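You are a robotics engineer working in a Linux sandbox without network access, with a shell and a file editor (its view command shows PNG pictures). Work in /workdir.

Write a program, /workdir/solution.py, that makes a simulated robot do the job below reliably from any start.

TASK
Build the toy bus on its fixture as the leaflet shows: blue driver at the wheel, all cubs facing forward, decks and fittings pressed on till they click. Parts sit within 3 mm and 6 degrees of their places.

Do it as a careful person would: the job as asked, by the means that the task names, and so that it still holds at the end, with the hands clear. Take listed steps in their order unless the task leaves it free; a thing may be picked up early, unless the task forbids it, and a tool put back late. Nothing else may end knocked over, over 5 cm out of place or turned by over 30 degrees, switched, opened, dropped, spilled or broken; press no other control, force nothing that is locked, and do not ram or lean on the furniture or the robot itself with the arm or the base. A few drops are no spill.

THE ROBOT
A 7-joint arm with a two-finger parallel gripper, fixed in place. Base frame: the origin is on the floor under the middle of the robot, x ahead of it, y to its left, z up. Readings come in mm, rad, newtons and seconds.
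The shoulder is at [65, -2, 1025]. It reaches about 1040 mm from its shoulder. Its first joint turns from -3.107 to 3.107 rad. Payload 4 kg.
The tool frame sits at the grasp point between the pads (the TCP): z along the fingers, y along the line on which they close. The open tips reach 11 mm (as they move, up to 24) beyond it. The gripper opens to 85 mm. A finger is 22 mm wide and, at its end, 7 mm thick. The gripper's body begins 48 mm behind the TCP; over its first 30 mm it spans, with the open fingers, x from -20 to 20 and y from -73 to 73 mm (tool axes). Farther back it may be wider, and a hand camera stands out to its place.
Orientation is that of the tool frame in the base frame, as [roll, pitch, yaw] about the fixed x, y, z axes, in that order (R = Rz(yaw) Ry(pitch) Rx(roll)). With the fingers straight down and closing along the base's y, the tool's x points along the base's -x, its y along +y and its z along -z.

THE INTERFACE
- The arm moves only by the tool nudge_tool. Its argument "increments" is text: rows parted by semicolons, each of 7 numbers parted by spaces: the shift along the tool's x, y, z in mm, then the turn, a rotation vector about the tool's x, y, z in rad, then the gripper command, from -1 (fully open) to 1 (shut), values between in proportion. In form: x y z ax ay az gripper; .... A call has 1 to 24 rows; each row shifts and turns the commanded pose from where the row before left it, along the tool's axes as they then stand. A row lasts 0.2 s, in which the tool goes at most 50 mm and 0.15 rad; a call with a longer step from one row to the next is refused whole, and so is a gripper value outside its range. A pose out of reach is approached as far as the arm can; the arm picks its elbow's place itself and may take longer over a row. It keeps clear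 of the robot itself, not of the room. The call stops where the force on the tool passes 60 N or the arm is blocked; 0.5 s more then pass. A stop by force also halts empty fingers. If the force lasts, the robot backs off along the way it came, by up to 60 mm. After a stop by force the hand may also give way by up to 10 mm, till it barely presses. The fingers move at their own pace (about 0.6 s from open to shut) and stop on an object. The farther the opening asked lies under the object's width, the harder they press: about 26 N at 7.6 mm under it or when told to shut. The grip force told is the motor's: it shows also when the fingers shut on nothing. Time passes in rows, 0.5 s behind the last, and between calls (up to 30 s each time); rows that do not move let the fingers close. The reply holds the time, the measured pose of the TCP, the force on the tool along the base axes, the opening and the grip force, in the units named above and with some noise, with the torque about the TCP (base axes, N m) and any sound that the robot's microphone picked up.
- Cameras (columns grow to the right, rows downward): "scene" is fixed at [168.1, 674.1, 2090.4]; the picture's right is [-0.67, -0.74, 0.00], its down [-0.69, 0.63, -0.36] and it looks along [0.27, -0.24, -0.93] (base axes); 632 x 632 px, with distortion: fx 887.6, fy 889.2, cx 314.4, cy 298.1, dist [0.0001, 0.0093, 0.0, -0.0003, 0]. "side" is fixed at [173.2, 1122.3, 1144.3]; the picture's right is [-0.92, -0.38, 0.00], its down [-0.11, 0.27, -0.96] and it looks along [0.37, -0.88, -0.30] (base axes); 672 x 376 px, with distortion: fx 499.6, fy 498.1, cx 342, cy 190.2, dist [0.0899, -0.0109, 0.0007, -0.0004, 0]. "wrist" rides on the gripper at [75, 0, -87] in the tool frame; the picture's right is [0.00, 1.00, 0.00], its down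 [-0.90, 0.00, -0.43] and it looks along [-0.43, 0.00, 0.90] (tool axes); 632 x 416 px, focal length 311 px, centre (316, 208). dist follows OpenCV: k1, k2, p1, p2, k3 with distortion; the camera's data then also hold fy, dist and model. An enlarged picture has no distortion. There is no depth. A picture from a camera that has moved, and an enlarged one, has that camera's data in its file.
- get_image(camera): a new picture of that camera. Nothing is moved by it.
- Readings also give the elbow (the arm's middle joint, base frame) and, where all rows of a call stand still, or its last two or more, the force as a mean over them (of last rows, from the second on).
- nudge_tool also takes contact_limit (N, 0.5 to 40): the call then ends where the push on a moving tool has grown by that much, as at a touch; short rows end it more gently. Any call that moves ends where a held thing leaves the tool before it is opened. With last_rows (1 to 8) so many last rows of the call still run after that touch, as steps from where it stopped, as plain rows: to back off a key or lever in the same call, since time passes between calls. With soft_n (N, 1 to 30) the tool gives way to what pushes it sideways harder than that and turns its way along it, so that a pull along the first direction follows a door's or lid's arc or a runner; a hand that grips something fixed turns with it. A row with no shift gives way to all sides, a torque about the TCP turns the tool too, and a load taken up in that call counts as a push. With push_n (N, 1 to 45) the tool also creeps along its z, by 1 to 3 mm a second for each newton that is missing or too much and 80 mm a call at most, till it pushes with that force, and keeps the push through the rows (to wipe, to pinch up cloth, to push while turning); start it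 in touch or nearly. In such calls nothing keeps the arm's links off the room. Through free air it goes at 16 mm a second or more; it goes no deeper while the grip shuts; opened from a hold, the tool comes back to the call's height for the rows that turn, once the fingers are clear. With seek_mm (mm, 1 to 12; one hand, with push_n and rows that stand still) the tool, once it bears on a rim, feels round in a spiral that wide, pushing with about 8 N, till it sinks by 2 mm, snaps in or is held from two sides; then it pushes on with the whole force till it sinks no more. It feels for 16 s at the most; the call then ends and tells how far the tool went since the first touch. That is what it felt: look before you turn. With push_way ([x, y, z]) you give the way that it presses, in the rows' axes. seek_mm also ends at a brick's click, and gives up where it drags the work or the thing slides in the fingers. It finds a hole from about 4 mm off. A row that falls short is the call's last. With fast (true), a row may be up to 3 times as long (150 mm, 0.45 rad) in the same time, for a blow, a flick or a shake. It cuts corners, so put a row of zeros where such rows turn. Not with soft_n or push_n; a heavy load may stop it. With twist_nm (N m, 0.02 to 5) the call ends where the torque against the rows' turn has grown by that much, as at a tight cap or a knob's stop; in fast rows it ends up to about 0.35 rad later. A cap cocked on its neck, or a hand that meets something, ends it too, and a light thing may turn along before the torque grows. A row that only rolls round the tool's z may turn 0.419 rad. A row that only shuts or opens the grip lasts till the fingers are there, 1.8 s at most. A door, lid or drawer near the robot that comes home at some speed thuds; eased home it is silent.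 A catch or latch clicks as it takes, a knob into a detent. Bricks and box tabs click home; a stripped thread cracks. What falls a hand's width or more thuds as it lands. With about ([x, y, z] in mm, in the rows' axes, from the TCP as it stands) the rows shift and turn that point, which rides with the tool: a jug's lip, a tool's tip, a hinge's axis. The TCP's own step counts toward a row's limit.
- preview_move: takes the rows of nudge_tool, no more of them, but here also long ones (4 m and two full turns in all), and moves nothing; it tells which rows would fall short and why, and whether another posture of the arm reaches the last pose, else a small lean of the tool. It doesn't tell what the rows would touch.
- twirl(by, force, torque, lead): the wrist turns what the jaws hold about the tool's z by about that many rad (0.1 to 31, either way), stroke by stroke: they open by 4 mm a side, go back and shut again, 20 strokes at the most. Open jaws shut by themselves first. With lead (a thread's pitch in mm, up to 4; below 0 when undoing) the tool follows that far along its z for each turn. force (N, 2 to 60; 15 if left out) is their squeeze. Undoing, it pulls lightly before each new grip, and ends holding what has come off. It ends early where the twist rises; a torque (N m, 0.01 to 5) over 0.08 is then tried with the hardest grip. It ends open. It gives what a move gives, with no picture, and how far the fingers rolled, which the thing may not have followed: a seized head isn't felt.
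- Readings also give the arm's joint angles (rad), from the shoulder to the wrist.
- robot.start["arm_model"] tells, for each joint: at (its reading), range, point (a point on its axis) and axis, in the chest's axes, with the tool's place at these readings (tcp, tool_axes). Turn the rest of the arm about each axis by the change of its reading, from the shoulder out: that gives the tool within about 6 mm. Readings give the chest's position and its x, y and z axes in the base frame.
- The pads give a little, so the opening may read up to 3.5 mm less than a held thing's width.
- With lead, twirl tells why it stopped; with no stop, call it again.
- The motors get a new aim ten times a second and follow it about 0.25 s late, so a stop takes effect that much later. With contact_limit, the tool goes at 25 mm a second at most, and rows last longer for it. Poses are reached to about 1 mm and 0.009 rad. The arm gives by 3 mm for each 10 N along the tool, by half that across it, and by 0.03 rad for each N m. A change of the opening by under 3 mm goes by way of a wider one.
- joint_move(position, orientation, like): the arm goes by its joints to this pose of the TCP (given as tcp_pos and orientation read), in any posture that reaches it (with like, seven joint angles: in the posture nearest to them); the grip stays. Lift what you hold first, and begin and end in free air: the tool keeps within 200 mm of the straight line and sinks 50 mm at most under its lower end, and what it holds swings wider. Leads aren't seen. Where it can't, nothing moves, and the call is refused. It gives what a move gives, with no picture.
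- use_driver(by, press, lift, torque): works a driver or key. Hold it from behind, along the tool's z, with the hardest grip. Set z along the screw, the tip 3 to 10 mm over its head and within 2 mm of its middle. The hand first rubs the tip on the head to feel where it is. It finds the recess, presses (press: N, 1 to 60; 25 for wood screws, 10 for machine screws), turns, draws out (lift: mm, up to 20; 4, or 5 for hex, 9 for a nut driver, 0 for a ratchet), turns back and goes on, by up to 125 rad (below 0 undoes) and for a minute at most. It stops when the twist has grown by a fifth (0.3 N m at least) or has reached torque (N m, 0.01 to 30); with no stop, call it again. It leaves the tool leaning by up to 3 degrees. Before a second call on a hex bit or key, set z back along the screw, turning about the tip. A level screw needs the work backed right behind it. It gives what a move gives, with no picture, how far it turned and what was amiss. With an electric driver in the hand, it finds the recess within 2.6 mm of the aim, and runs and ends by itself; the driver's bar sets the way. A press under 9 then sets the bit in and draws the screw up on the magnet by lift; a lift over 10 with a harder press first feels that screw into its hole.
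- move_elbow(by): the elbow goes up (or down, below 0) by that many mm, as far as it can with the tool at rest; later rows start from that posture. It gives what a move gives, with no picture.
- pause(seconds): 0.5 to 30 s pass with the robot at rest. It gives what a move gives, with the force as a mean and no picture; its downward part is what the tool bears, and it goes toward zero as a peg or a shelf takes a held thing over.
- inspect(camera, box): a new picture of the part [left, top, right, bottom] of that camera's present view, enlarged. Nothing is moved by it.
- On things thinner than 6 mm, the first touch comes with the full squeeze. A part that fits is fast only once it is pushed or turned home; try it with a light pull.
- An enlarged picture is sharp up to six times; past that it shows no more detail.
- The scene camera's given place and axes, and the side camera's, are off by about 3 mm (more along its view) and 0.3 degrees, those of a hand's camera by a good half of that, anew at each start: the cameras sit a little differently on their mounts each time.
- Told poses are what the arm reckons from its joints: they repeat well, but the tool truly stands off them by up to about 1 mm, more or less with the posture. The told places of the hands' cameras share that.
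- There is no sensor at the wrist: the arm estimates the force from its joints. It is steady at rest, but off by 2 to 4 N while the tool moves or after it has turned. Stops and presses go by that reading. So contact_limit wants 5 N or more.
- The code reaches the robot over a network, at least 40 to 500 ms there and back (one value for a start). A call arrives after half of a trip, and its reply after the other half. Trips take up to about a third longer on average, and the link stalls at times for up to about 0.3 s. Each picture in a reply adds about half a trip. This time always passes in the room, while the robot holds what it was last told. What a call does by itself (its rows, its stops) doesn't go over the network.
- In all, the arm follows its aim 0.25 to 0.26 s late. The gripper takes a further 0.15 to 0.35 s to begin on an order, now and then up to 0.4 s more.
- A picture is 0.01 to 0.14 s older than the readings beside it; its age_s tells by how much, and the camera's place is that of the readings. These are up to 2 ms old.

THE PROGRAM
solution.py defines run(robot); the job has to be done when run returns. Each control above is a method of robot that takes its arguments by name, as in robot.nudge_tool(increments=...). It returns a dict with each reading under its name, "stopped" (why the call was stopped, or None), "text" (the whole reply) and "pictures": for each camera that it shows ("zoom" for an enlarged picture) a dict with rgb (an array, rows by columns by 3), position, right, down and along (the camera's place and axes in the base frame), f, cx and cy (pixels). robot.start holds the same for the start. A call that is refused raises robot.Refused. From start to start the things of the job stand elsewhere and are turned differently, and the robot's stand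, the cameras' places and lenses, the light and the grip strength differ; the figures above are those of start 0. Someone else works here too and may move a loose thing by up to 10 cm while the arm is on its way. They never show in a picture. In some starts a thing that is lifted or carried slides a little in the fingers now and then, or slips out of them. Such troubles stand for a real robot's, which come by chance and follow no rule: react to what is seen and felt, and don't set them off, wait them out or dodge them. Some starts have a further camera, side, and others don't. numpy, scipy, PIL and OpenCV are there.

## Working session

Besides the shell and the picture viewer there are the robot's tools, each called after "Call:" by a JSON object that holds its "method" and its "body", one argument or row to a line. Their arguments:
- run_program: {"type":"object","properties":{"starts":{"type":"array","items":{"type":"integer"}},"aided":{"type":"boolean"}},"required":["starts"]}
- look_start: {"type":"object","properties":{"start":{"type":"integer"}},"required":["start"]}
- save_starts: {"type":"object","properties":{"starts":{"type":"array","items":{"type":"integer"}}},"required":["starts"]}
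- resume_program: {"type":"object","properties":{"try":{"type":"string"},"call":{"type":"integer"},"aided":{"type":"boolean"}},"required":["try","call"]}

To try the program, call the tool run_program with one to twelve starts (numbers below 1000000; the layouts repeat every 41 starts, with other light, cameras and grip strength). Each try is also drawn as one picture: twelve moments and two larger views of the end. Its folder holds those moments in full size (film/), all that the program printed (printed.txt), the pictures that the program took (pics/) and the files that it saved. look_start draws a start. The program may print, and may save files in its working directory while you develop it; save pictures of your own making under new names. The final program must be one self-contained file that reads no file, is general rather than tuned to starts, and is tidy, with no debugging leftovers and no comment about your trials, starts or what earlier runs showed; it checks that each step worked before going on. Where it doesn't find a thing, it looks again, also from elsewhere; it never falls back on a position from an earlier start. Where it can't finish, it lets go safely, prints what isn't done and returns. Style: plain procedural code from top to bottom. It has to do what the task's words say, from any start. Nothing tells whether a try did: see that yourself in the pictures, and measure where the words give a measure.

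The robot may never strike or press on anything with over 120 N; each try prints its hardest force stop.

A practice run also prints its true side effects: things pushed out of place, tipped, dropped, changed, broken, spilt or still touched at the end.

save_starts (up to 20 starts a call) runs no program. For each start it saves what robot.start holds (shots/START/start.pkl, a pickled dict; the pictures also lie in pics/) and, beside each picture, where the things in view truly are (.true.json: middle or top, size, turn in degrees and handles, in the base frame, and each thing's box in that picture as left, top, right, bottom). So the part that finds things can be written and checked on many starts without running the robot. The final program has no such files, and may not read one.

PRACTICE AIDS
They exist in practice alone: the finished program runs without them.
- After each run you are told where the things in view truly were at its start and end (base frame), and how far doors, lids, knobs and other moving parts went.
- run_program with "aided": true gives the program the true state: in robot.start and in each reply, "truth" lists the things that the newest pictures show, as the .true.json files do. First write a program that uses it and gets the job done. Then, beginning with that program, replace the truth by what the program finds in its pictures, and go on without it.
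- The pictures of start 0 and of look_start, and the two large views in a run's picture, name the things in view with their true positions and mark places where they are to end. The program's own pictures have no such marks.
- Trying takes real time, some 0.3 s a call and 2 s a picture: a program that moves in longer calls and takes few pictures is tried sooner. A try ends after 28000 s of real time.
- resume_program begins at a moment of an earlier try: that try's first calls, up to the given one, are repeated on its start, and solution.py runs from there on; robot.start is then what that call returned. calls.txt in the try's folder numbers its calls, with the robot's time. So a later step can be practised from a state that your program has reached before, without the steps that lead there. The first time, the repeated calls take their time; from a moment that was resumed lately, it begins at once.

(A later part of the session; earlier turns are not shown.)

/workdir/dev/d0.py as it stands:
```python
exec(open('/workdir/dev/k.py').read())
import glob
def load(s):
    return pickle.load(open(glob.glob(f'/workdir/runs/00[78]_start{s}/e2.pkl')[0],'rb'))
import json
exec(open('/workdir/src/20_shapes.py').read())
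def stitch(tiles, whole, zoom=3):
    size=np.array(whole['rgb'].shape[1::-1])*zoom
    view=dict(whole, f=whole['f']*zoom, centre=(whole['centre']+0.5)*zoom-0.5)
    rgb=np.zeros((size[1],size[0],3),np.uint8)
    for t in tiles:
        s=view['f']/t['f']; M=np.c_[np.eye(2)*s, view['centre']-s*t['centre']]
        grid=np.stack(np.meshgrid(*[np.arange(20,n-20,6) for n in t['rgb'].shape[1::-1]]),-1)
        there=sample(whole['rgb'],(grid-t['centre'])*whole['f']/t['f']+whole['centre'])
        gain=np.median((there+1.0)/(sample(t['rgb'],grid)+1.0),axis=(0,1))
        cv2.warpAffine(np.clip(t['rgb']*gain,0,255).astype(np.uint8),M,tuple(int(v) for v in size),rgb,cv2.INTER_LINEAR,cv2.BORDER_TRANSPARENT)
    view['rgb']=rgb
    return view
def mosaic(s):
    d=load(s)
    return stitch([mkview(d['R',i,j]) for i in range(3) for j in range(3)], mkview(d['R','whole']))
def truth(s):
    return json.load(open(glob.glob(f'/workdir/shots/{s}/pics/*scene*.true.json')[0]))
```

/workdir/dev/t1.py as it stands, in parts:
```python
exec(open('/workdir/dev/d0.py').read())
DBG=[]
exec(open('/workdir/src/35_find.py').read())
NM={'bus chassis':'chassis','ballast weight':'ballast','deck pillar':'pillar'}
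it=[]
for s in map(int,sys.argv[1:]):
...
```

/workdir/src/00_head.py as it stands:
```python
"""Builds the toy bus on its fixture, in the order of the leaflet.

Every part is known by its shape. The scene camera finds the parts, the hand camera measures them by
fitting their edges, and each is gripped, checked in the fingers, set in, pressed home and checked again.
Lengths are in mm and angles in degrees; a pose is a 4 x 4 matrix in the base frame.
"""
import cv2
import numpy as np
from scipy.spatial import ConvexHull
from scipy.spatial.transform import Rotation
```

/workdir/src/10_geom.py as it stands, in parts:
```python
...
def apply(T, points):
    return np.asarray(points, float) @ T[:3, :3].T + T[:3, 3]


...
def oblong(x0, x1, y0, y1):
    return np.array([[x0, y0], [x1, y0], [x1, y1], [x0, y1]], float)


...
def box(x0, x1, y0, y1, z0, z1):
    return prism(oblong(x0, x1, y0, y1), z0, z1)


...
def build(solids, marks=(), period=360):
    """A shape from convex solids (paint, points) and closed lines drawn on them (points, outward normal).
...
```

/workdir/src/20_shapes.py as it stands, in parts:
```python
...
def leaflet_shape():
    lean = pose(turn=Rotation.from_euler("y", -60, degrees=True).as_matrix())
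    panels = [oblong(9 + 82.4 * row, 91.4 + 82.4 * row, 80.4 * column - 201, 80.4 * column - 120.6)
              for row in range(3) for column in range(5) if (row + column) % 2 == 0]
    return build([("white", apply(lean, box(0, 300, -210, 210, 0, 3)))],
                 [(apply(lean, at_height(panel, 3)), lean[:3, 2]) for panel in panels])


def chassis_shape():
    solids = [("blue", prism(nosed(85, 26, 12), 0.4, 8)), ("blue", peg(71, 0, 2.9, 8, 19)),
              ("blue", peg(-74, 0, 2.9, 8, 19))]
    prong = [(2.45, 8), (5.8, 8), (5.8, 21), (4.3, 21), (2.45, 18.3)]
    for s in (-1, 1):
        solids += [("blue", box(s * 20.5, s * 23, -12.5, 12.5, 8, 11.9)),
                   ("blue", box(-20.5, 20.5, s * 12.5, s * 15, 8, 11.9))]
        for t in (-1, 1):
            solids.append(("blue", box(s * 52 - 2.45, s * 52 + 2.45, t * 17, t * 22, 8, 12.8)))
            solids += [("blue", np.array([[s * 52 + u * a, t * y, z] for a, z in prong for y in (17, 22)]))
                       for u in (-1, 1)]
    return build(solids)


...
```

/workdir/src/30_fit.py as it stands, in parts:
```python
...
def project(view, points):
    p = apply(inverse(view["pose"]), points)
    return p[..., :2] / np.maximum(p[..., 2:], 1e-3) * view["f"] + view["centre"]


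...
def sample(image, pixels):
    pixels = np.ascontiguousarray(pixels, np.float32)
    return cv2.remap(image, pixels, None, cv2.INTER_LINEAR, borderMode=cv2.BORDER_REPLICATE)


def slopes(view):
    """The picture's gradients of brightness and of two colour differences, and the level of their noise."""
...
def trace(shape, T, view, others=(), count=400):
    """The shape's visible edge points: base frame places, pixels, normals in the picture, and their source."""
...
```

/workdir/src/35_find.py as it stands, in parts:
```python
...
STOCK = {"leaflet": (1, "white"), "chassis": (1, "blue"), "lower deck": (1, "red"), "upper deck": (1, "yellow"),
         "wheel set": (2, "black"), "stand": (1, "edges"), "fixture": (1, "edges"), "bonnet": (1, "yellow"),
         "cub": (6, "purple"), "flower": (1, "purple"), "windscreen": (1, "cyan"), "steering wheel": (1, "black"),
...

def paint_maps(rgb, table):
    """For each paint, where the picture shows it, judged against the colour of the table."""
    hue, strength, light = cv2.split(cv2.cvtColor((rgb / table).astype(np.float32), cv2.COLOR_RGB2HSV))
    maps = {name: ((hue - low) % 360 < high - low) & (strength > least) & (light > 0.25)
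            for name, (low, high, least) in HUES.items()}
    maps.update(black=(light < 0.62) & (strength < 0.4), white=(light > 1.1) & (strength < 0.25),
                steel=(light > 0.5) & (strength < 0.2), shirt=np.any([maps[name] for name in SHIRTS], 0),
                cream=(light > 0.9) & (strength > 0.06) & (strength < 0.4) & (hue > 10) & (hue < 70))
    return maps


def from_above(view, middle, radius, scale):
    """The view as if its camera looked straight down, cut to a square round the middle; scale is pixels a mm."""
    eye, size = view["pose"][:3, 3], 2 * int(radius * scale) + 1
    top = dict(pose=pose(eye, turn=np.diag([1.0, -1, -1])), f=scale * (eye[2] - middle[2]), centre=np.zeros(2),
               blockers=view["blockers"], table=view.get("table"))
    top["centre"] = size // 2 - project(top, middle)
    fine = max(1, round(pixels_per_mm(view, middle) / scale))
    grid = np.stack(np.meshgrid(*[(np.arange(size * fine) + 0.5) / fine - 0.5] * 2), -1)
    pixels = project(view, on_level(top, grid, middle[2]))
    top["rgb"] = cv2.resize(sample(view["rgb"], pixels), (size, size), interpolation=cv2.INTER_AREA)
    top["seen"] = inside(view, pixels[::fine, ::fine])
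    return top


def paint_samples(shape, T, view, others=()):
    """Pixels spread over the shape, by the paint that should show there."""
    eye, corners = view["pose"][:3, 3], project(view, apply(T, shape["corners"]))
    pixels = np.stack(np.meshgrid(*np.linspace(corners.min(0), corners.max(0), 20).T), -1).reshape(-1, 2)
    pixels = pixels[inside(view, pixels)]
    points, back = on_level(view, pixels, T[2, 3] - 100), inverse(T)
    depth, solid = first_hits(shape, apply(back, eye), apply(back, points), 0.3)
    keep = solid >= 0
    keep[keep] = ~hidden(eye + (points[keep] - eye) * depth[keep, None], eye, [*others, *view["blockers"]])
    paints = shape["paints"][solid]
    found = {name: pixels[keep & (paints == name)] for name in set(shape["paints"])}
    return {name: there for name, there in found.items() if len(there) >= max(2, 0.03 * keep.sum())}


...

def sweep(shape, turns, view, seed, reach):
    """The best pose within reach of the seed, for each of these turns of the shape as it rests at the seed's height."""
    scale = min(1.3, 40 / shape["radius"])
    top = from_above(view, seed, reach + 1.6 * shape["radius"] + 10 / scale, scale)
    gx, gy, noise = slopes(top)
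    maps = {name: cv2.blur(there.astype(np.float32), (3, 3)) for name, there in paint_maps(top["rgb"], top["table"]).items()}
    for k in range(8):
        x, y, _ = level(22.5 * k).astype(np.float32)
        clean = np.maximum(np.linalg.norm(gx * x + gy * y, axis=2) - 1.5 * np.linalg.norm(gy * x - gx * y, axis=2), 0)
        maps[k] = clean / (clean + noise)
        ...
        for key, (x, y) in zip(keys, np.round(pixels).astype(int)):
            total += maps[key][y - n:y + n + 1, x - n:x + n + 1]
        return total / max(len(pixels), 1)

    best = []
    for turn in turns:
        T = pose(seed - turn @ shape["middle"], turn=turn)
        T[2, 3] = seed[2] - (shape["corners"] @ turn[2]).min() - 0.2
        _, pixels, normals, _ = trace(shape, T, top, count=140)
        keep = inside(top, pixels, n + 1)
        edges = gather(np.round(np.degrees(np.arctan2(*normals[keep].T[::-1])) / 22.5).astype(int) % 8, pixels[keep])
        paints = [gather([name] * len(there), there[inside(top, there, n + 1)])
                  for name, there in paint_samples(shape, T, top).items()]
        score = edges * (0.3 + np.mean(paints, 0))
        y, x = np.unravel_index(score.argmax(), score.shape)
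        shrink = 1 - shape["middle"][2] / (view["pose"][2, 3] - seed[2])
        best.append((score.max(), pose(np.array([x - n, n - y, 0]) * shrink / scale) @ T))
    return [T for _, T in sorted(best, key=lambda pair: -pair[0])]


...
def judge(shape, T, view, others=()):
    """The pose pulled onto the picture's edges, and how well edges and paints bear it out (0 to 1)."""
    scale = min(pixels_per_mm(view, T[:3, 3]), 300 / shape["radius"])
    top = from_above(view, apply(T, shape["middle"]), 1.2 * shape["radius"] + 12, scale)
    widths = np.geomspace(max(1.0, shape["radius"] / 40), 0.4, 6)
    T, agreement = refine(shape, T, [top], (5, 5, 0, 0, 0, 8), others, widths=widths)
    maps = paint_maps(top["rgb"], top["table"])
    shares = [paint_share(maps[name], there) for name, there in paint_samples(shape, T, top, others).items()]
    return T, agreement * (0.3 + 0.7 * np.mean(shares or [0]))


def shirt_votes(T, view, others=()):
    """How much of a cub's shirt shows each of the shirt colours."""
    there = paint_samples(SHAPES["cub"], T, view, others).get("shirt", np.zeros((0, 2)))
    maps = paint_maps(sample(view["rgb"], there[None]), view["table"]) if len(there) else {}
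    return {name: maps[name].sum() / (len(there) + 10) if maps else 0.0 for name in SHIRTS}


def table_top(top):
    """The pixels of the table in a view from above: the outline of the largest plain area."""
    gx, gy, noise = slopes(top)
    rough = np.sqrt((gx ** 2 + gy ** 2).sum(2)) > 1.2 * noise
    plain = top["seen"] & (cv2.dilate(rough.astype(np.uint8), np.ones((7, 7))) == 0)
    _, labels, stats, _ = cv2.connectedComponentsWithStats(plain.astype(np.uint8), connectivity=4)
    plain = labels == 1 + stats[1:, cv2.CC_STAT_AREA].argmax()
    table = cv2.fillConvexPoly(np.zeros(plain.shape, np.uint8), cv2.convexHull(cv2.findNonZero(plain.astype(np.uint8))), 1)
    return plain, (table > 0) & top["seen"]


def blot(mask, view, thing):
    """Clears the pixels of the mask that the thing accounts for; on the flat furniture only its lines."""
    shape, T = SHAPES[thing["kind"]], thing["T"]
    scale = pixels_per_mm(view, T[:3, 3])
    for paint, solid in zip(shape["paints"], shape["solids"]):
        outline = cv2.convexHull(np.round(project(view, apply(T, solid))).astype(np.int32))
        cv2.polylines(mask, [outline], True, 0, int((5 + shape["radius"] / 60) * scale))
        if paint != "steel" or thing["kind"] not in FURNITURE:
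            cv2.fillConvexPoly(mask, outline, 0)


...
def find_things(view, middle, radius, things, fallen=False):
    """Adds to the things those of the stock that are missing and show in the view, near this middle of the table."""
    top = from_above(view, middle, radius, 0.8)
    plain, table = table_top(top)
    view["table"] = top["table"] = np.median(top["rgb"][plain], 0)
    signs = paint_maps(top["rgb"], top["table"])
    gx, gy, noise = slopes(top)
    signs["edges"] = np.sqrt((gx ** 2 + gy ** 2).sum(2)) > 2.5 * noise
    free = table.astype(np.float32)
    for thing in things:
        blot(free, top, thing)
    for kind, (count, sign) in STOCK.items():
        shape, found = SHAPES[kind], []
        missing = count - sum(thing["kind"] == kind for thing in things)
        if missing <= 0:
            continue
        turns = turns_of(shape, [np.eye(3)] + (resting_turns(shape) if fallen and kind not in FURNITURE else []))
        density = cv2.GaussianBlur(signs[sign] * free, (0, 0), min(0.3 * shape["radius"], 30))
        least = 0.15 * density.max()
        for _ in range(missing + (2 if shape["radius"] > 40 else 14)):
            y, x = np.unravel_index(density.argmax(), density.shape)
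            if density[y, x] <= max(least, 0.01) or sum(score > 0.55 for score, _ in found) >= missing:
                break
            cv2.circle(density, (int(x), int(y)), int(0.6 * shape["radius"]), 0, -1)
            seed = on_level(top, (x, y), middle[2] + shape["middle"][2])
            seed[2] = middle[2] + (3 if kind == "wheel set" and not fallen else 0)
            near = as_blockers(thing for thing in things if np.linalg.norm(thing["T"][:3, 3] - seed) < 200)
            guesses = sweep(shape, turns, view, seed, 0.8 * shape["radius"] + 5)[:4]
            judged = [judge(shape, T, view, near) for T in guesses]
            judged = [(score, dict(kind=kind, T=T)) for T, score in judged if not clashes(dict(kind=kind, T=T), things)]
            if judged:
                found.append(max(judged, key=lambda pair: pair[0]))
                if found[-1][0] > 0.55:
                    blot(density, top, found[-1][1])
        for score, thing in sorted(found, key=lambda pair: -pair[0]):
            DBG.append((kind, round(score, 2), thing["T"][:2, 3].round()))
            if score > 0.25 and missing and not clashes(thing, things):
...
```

View /workdir/dev/m1.png

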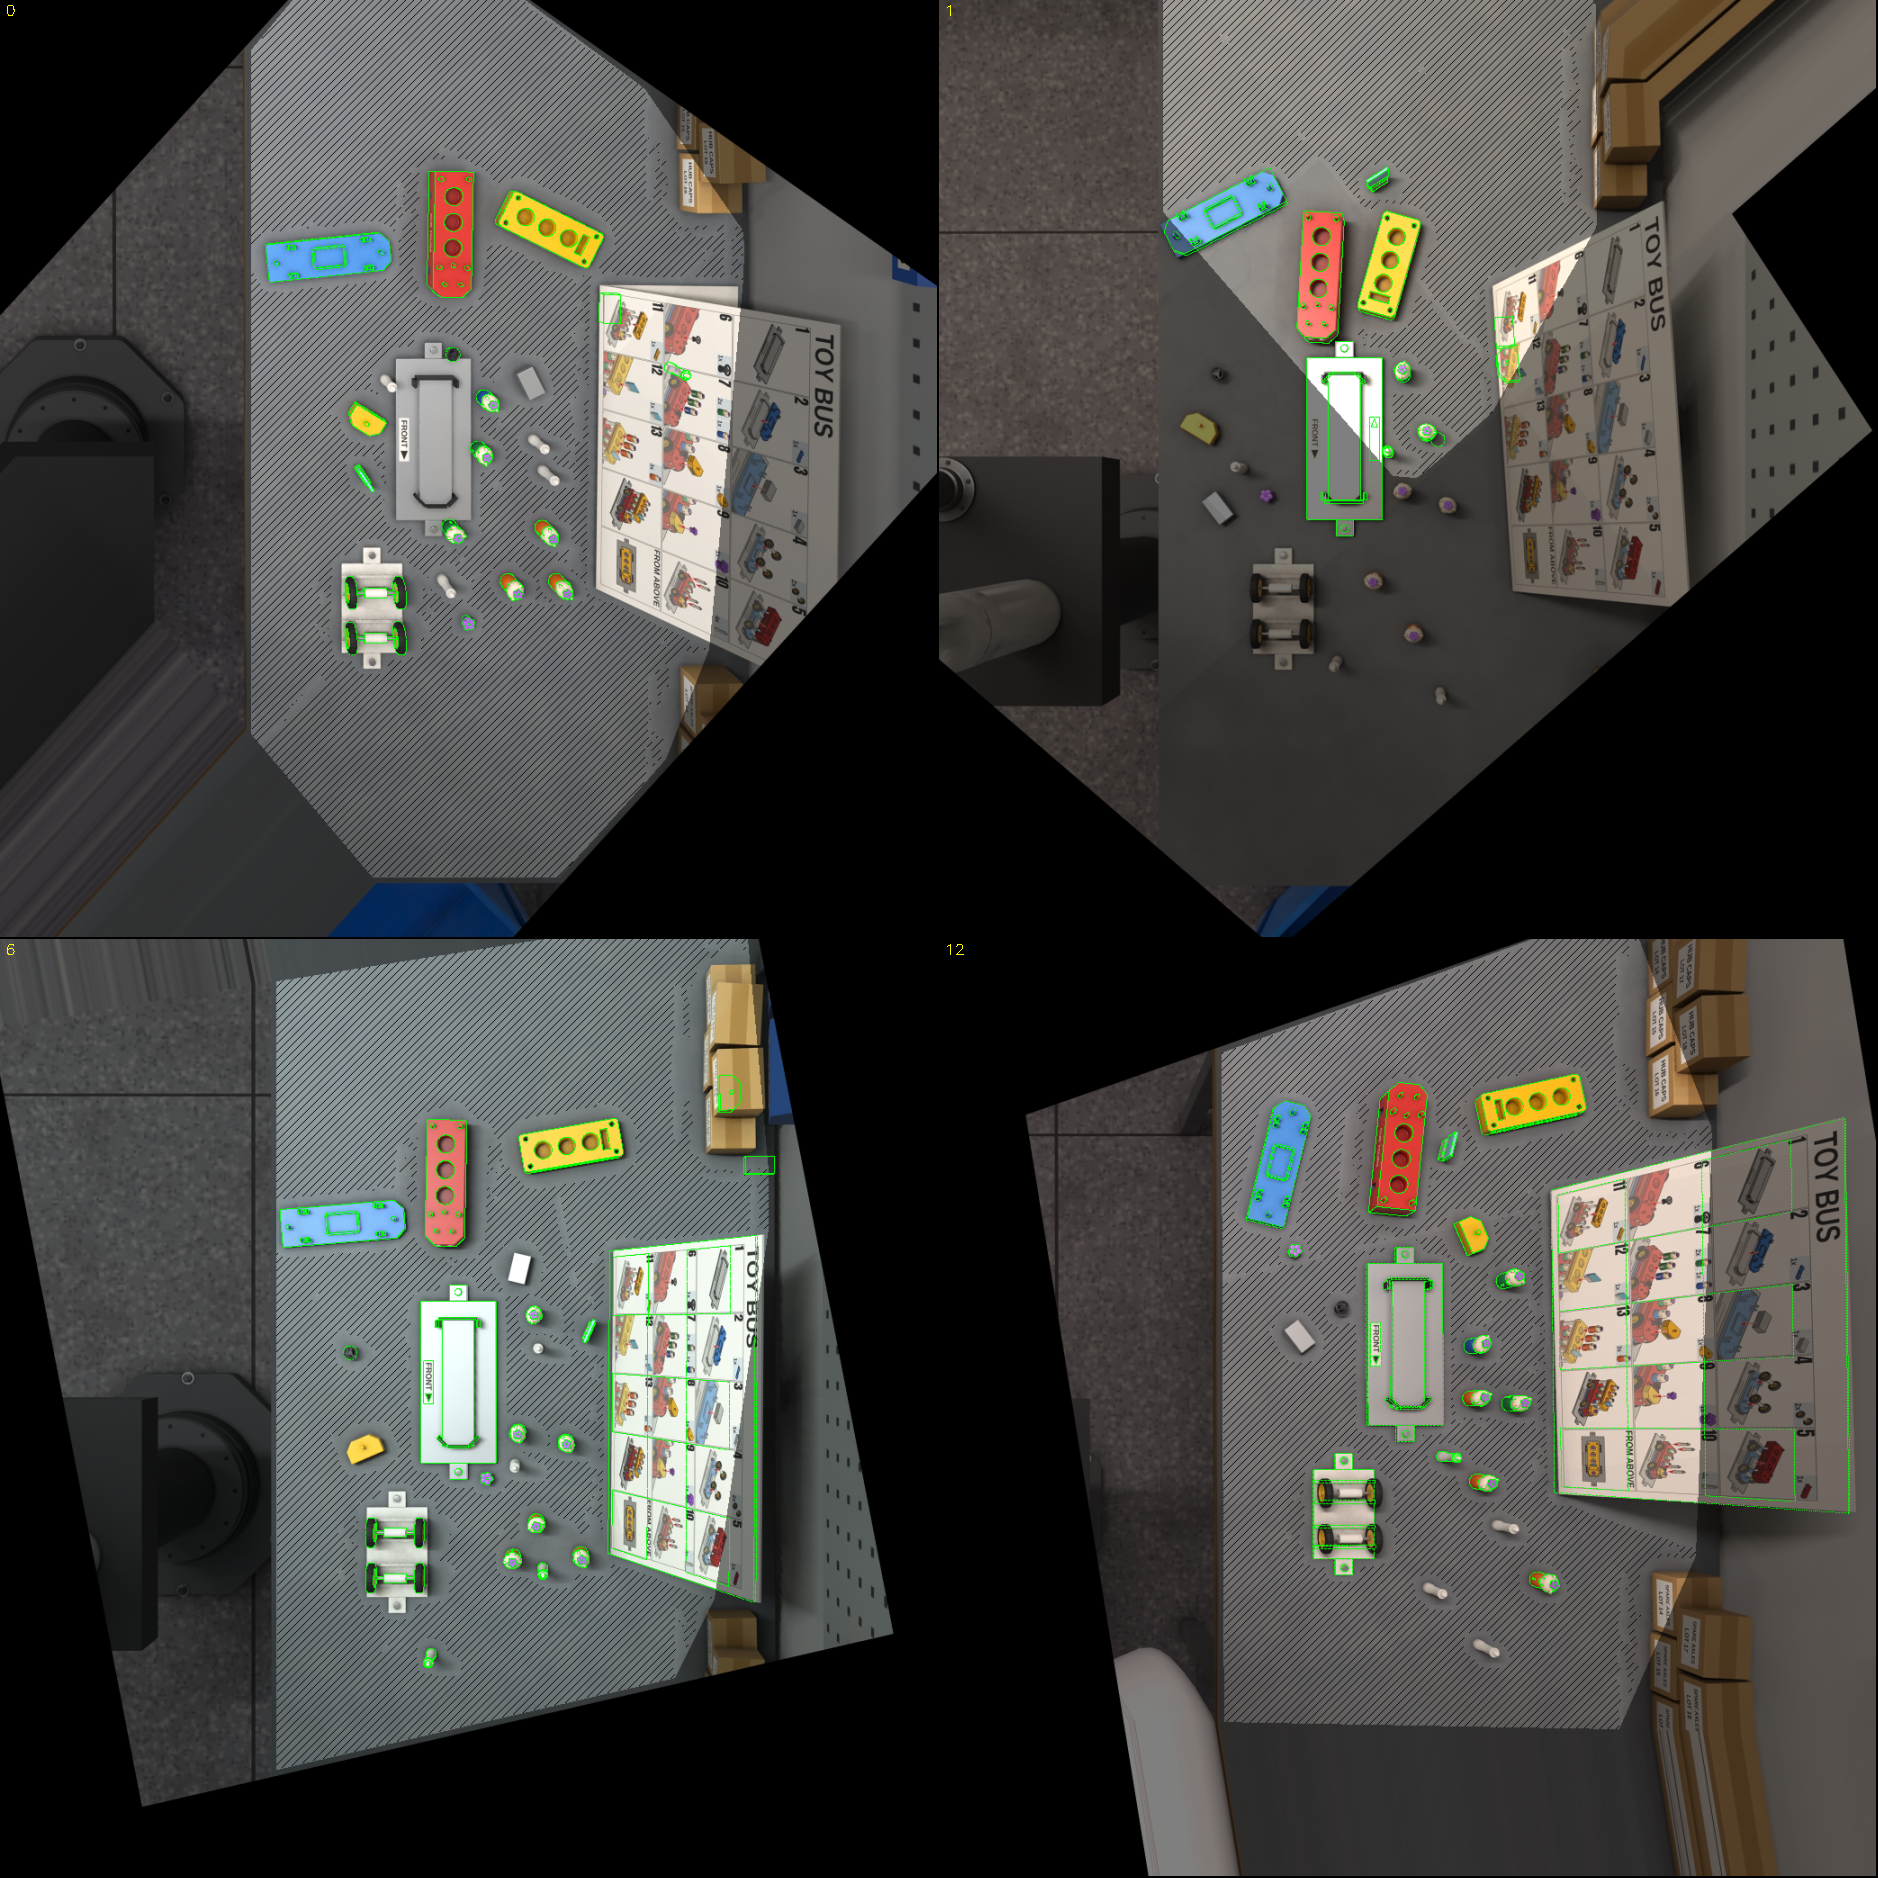

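```bash
cd /workdir && python3 - <<'EOF'
s=open('src/20_shapes.py').read()
a=s.index('    panels = [oblong(9'); b=s.index('def chassis_shape')
s=s[:a]+'''    return build([("white", apply(lean, box(0, 303, -210, 210, 0, 2)))])


'''+s[b:]
open('src/20_shapes.py','w').write(s)

s=open('dev/d0.py').read()
a=s.index('def stitch'); b=s.index('def mosaic')
s=s[:a]+"DBG=[]\nexec(open('/workdir/src/35_find.py').read())\n"+s[b:]
open('dev/d0.py','w').write(s)

s=open('src/35_find.py').read()
s=s.replace('''"stand": (1, "edges"), "fixture": (1, "edges")''','''"fixture": (1, "bulk"), "stand": (1, "bulk")''')
s=s.replace('''def paint_maps(rgb, table):''','''def pixel_grid(columns, rows):
    return np.stack(np.meshgrid(columns, rows), -1)


def stitch(tiles, whole, zoom=3):
    """One sharp view from enlarged pictures of a fixed camera, each shaded like the whole picture."""
    size = tuple(zoom * n for n in whole["rgb"].shape[1::-1])
    view = dict(whole, f=whole["f"] * zoom, centre=(whole["centre"] + 0.5) * zoom - 0.5, rgb=cv2.resize(whole["rgb"], size))
    for tile in tiles:
        shape = tile["rgb"].shape[1::-1]
        grid = pixel_grid(*[(np.arange(40) + 0.5) * n / 40 - 0.5 for n in shape])
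        there = sample(cv2.blur(whole["rgb"], (3, 3)), (grid - tile["centre"]) * whole["f"] / tile["f"] + whole["centre"])
        gain = median_filter((there + 1.0) / (sample(cv2.blur(tile["rgb"], (9, 9)), grid) + 1.0), (9, 9, 1))
        rgb = np.clip(tile["rgb"] * cv2.resize(cv2.blur(gain, (5, 5)), shape), 0, 255).astype(np.uint8)
        ratio = view["f"] / tile["f"]
        cv2.warpAffine(rgb, np.c_[np.eye(2) * ratio, view["centre"] - ratio * tile["centre"]], size, view["rgb"],
                       cv2.INTER_LINEAR, cv2.BORDER_TRANSPARENT)
    return view


def paint_maps(rgb, table):''')
s=s.replace('''               blockers=view["blockers"], table=view.get("table"))''','''               blockers=view["blockers"], table=table_colour(view, middle))''')
s=s.replace('''np.stack(np.meshgrid(*[(np.arange(size * fine) + 0.5) / fine - 0.5] * 2), -1)''','''pixel_grid(*[(np.arange(size * fine) + 0.5) / fine - 0.5] * 2)''')
s=s.replace('''np.stack(np.meshgrid(*np.linspace(corners.min(0), corners.max(0), 20).T), -1)''','''pixel_grid(*np.linspace(corners.min(0), corners.max(0), 20).T)''')
s=s.replace('''def from_above(''','''def table_colour(view, point):
    if "bare" not in view:
        return np.full(3, np.median(view["rgb"][::8, ::8]))
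    return sample(view["bare"]["rgb"], project(view["bare"], point)[None, None])[0, 0]


def from_above(''')
s=s.replace('''view["table"]) if len(there)''','''table_colour(view, T[:3, 3])) if len(there)''')
s=s.replace('''def sweep(shape, turns, view, seed, reach):
    """The best pose within reach of the seed, for each of these turns of the shape as it rests at the seed's height."""''','''def sweep(shape, turns, view, seed, reach, others=()):
    """The likeliest few poses, each in one of the turns, resting at the seed's height and within reach of it."""''')
s=s.replace('trace(shape, T, top, count=140)','trace(shape, T, top, others, 140)').replace('paint_samples(shape, T, top).items()]','paint_samples(shape, T, top, others).items()]')
s=s.replace('''    return [T for _, T in sorted(best, key=lambda pair: -pair[0])]
''','''    likely = []
    for _, T in sorted(best, key=lambda pair: -pair[0]):
        if len(likely) < 3 and all(np.trace(T[:3, :3].T @ other[:3, :3]) < 2.9 for other in likely):
            likely.append(T)
    return likely
''')
a=s.index('def table_top'); b=s.index('def blot')
s=s[:a]+'''def table_top(top):
    """The bare table's pixels in a view from above (the largest plain area), and those that it surrounds."""
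    gx, gy, noise = slopes(top)
    rough = np.sqrt((gx ** 2 + gy ** 2).sum(2)) > 2 * noise
    plain = top["seen"] & (distance_transform_edt(~rough) > 3)
    _, labels, stats, _ = cv2.connectedComponentsWithStats(plain.astype(np.uint8), connectivity=4)
    plain = labels == 1 + stats[1:, cv2.CC_STAT_AREA].argmax()
    near = distance_transform_edt(~np.pad(plain, 110)) < 100
    return plain, (distance_transform_edt(near) > 96)[110:-110, 110:-110] & top["seen"]


def spread(image, sigma):
    """A wide blur, done on a smaller copy."""
    step = max(1.0, sigma / 3)
    small = cv2.resize(image.astype(np.float32), None, fx=1 / step, fy=1 / step, interpolation=cv2.INTER_AREA)
    return cv2.resize(cv2.GaussianBlur(small, (0, 0), sigma / step), image.shape[1::-1])


'''+s[b:]
s=s.replace('''    view["table"] = top["table"] = np.median(top["rgb"][plain], 0)
    signs = paint_maps(top["rgb"], top["table"])
    gx, gy, noise = slopes(top)
    signs["edges"] = np.sqrt((gx ** 2 + gy ** 2).sum(2)) > 2.5 * noise
''','''    bare = spread(top["rgb"] * plain[..., None], 50) + 0.01 * np.median(top["rgb"][plain], 0)
    view["bare"] = dict(top, rgb=(bare / (spread(plain, 50)[..., None] + 0.01)).astype(np.float32))
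    signs = paint_maps(top["rgb"], view["bare"]["rgb"])
    gx, gy, noise = slopes(top)
    signs.update(edges=np.sqrt((gx ** 2 + gy ** 2).sum(2)) > 4 * noise, bulk=~plain)
''')
s=s.replace('''        density = cv2.GaussianBlur(signs[sign] * free, (0, 0), min(0.3 * shape["radius"], 30))
''','''        shown = signs[sign] * (top["seen"] if kind == "leaflet" else free)
        density = spread(shown, 0.35 * shape["radius"]) - spread(shown, 1.2 * shape["radius"])
''')
s=s.replace('''            guesses = sweep(shape, turns, view, seed, 0.8 * shape["radius"] + 5)[:4]
''','''            guesses = sweep(shape, turns, view, seed, 0.6 * shape["radius"] + 8, near if kind == "stand" else ())
            if kind == "leaflet":
                guesses = sweep(shape, turns, view, np.r_[apply(guesses[0], shape["middle"])[:2], seed[2]], 50)
''')
open('src/35_find.py','w').write(s)
s=open('src/00_head.py').read()
s=s.replace('from scipy.spatial import C','from scipy.ndimage import distance_transform_edt, median_filter\nfrom scipy.spatial import C')
open('src/00_head.py','w').write(s)
s=open('dev/k.py').read()
s=s.replace('from scipy.spatial import C','from scipy.ndimage import distance_transform_edt, median_filter\nfrom scipy.spatial import C')
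open('dev/k.py','w').write(s)
s=open('dev/t1.py').read()
s=s.replace("DBG=[]\nexec(open('/workdir/src/35_find.py').read())\n","")
open('dev/t1.py','w').write(s)
EOF
python3 dev/t1.py 0 1 6 12
```

```text
== 0 14.8s 21
leaflet 0.53 0.32 0.23  chassis 0.67  lower deck 0.72  upper deck 0.82  wheel set 0.69 0.20 0.18 0.12  fixture 0.66 0.45  stand 0.31  bonnet 0.60  cub 0.75 0.70 0.69 0.69 0.64 0.62 0.09  flower 0.69  windscreen 0.77  steering wheel 0.78  pillar 0.72 0.71 0.71 0.70 0.12 0.12  ballast 0.69 0.35 0.35
  offset [0.46 1.98]
  OFF wheel set [  0.2  -61.89] 0 
  OFF steering wheel [-0.11 -0.52] 38 
  OFF deck pillar [205.06 -83.46] 0 
== 1 16.7s 22
leaflet 0.54 0.34 0.27  chassis 0.49 0.47 0.42  lower deck 0.66  upper deck 0.71  wheel set 0.65 0.26 0.05  fixture 0.59  stand 0.25  bonnet 0.51 0.50 0.50  cub 0.70 0.70 0.61 0.58 0.58 0.48 0.14 0.13  flower 0.66  windscreen 0.68  steering wheel 0.36 0.27 0.23  pillar 0.59 0.58 0.47 0.42 0.37 0.30  ballast 0.59
  offset [13.48  0.34]
  OFF wheel set [ 3.04 -0.33] -0 
  OFF green passenger cub [0.08 1.84] -0 {'blue': 0.0, 'green': 0.0, 'orange': 0.0}
  OFF green passenger cub [0.22 0.29] 0 {'blue': 0.0, 'green': 0.0, 'orange': 0.0}
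  OFF orange passenger cub [ 0.33 -0.82] -1 {'blue': 0.0, 'green': 0.0, 'orange': 0.0}
  OFF steering wheel [ 7.56 -4.93] -43 
== 6 18.3s 23
leaflet 0.37 0.17 0.16  chassis 0.64  lower deck 0.87  upper deck 0.57  wheel set 0.77 0.76 0.24 0.21  fixture 0.76  stand 0.61  bonnet 0.53 0.53 0.53  cub 0.74 0.73 0.73 0.64 0.54 0.52 0.13 0.13  flower 0.67  windscreen 0.63  steering wheel 0.54 0.19 0.19  pillar 0.61 0.60 0.56 0.55 0.17 0.11  ballast 0.90 0.24 0.20
  offset [-13.12  -4.41]
  OFF blue driver cub [-0.91  0.42] 0 {'blue': 0.0, 'green': 0.0, 'orange': 0.0}
  OFF green passenger cub [ 1.21 -0.08] -0 {'blue': 0.0, 'green': 0.09, 'orange': 0.0}
  OFF green passenger cub [0.45 0.16] 1 {'blue': 0.0, 'green': 0.0, 'orange': 0.0}
  OFF steering wheel [-0.79 -0.31] -30 
== 12 12.2s 23
leaflet 0.25 0.25 0.10  chassis 0.58  lower deck 0.69  upper deck 0.65  wheel set 0.72 0.70 0.25  fixture 0.70  stand 0.59  bonnet 0.78  cub 0.74 0.73 0.73 0.71 0.66 0.64 0.11  flower 0.64  windscreen 0.72  steering wheel 0.82  pillar 0.72 0.70 0.70 0.67 0.14 0.13  ballast 0.70 0.24 0.22
  offset [-4.58 -3.01]
  OFF steering wheel [ 0.25 -0.4 ] -17 
numpy/_core/fromnumeric.py:3860: RuntimeWarning: Mean of empty slice.
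  return _methods._mean(a, axis=axis, dtype=dtype,
numpy/_core/_methods.py:144: RuntimeWarning: invalid value encountered in scalar divide
  ret = ret.dtype.type(ret / rcount)
```

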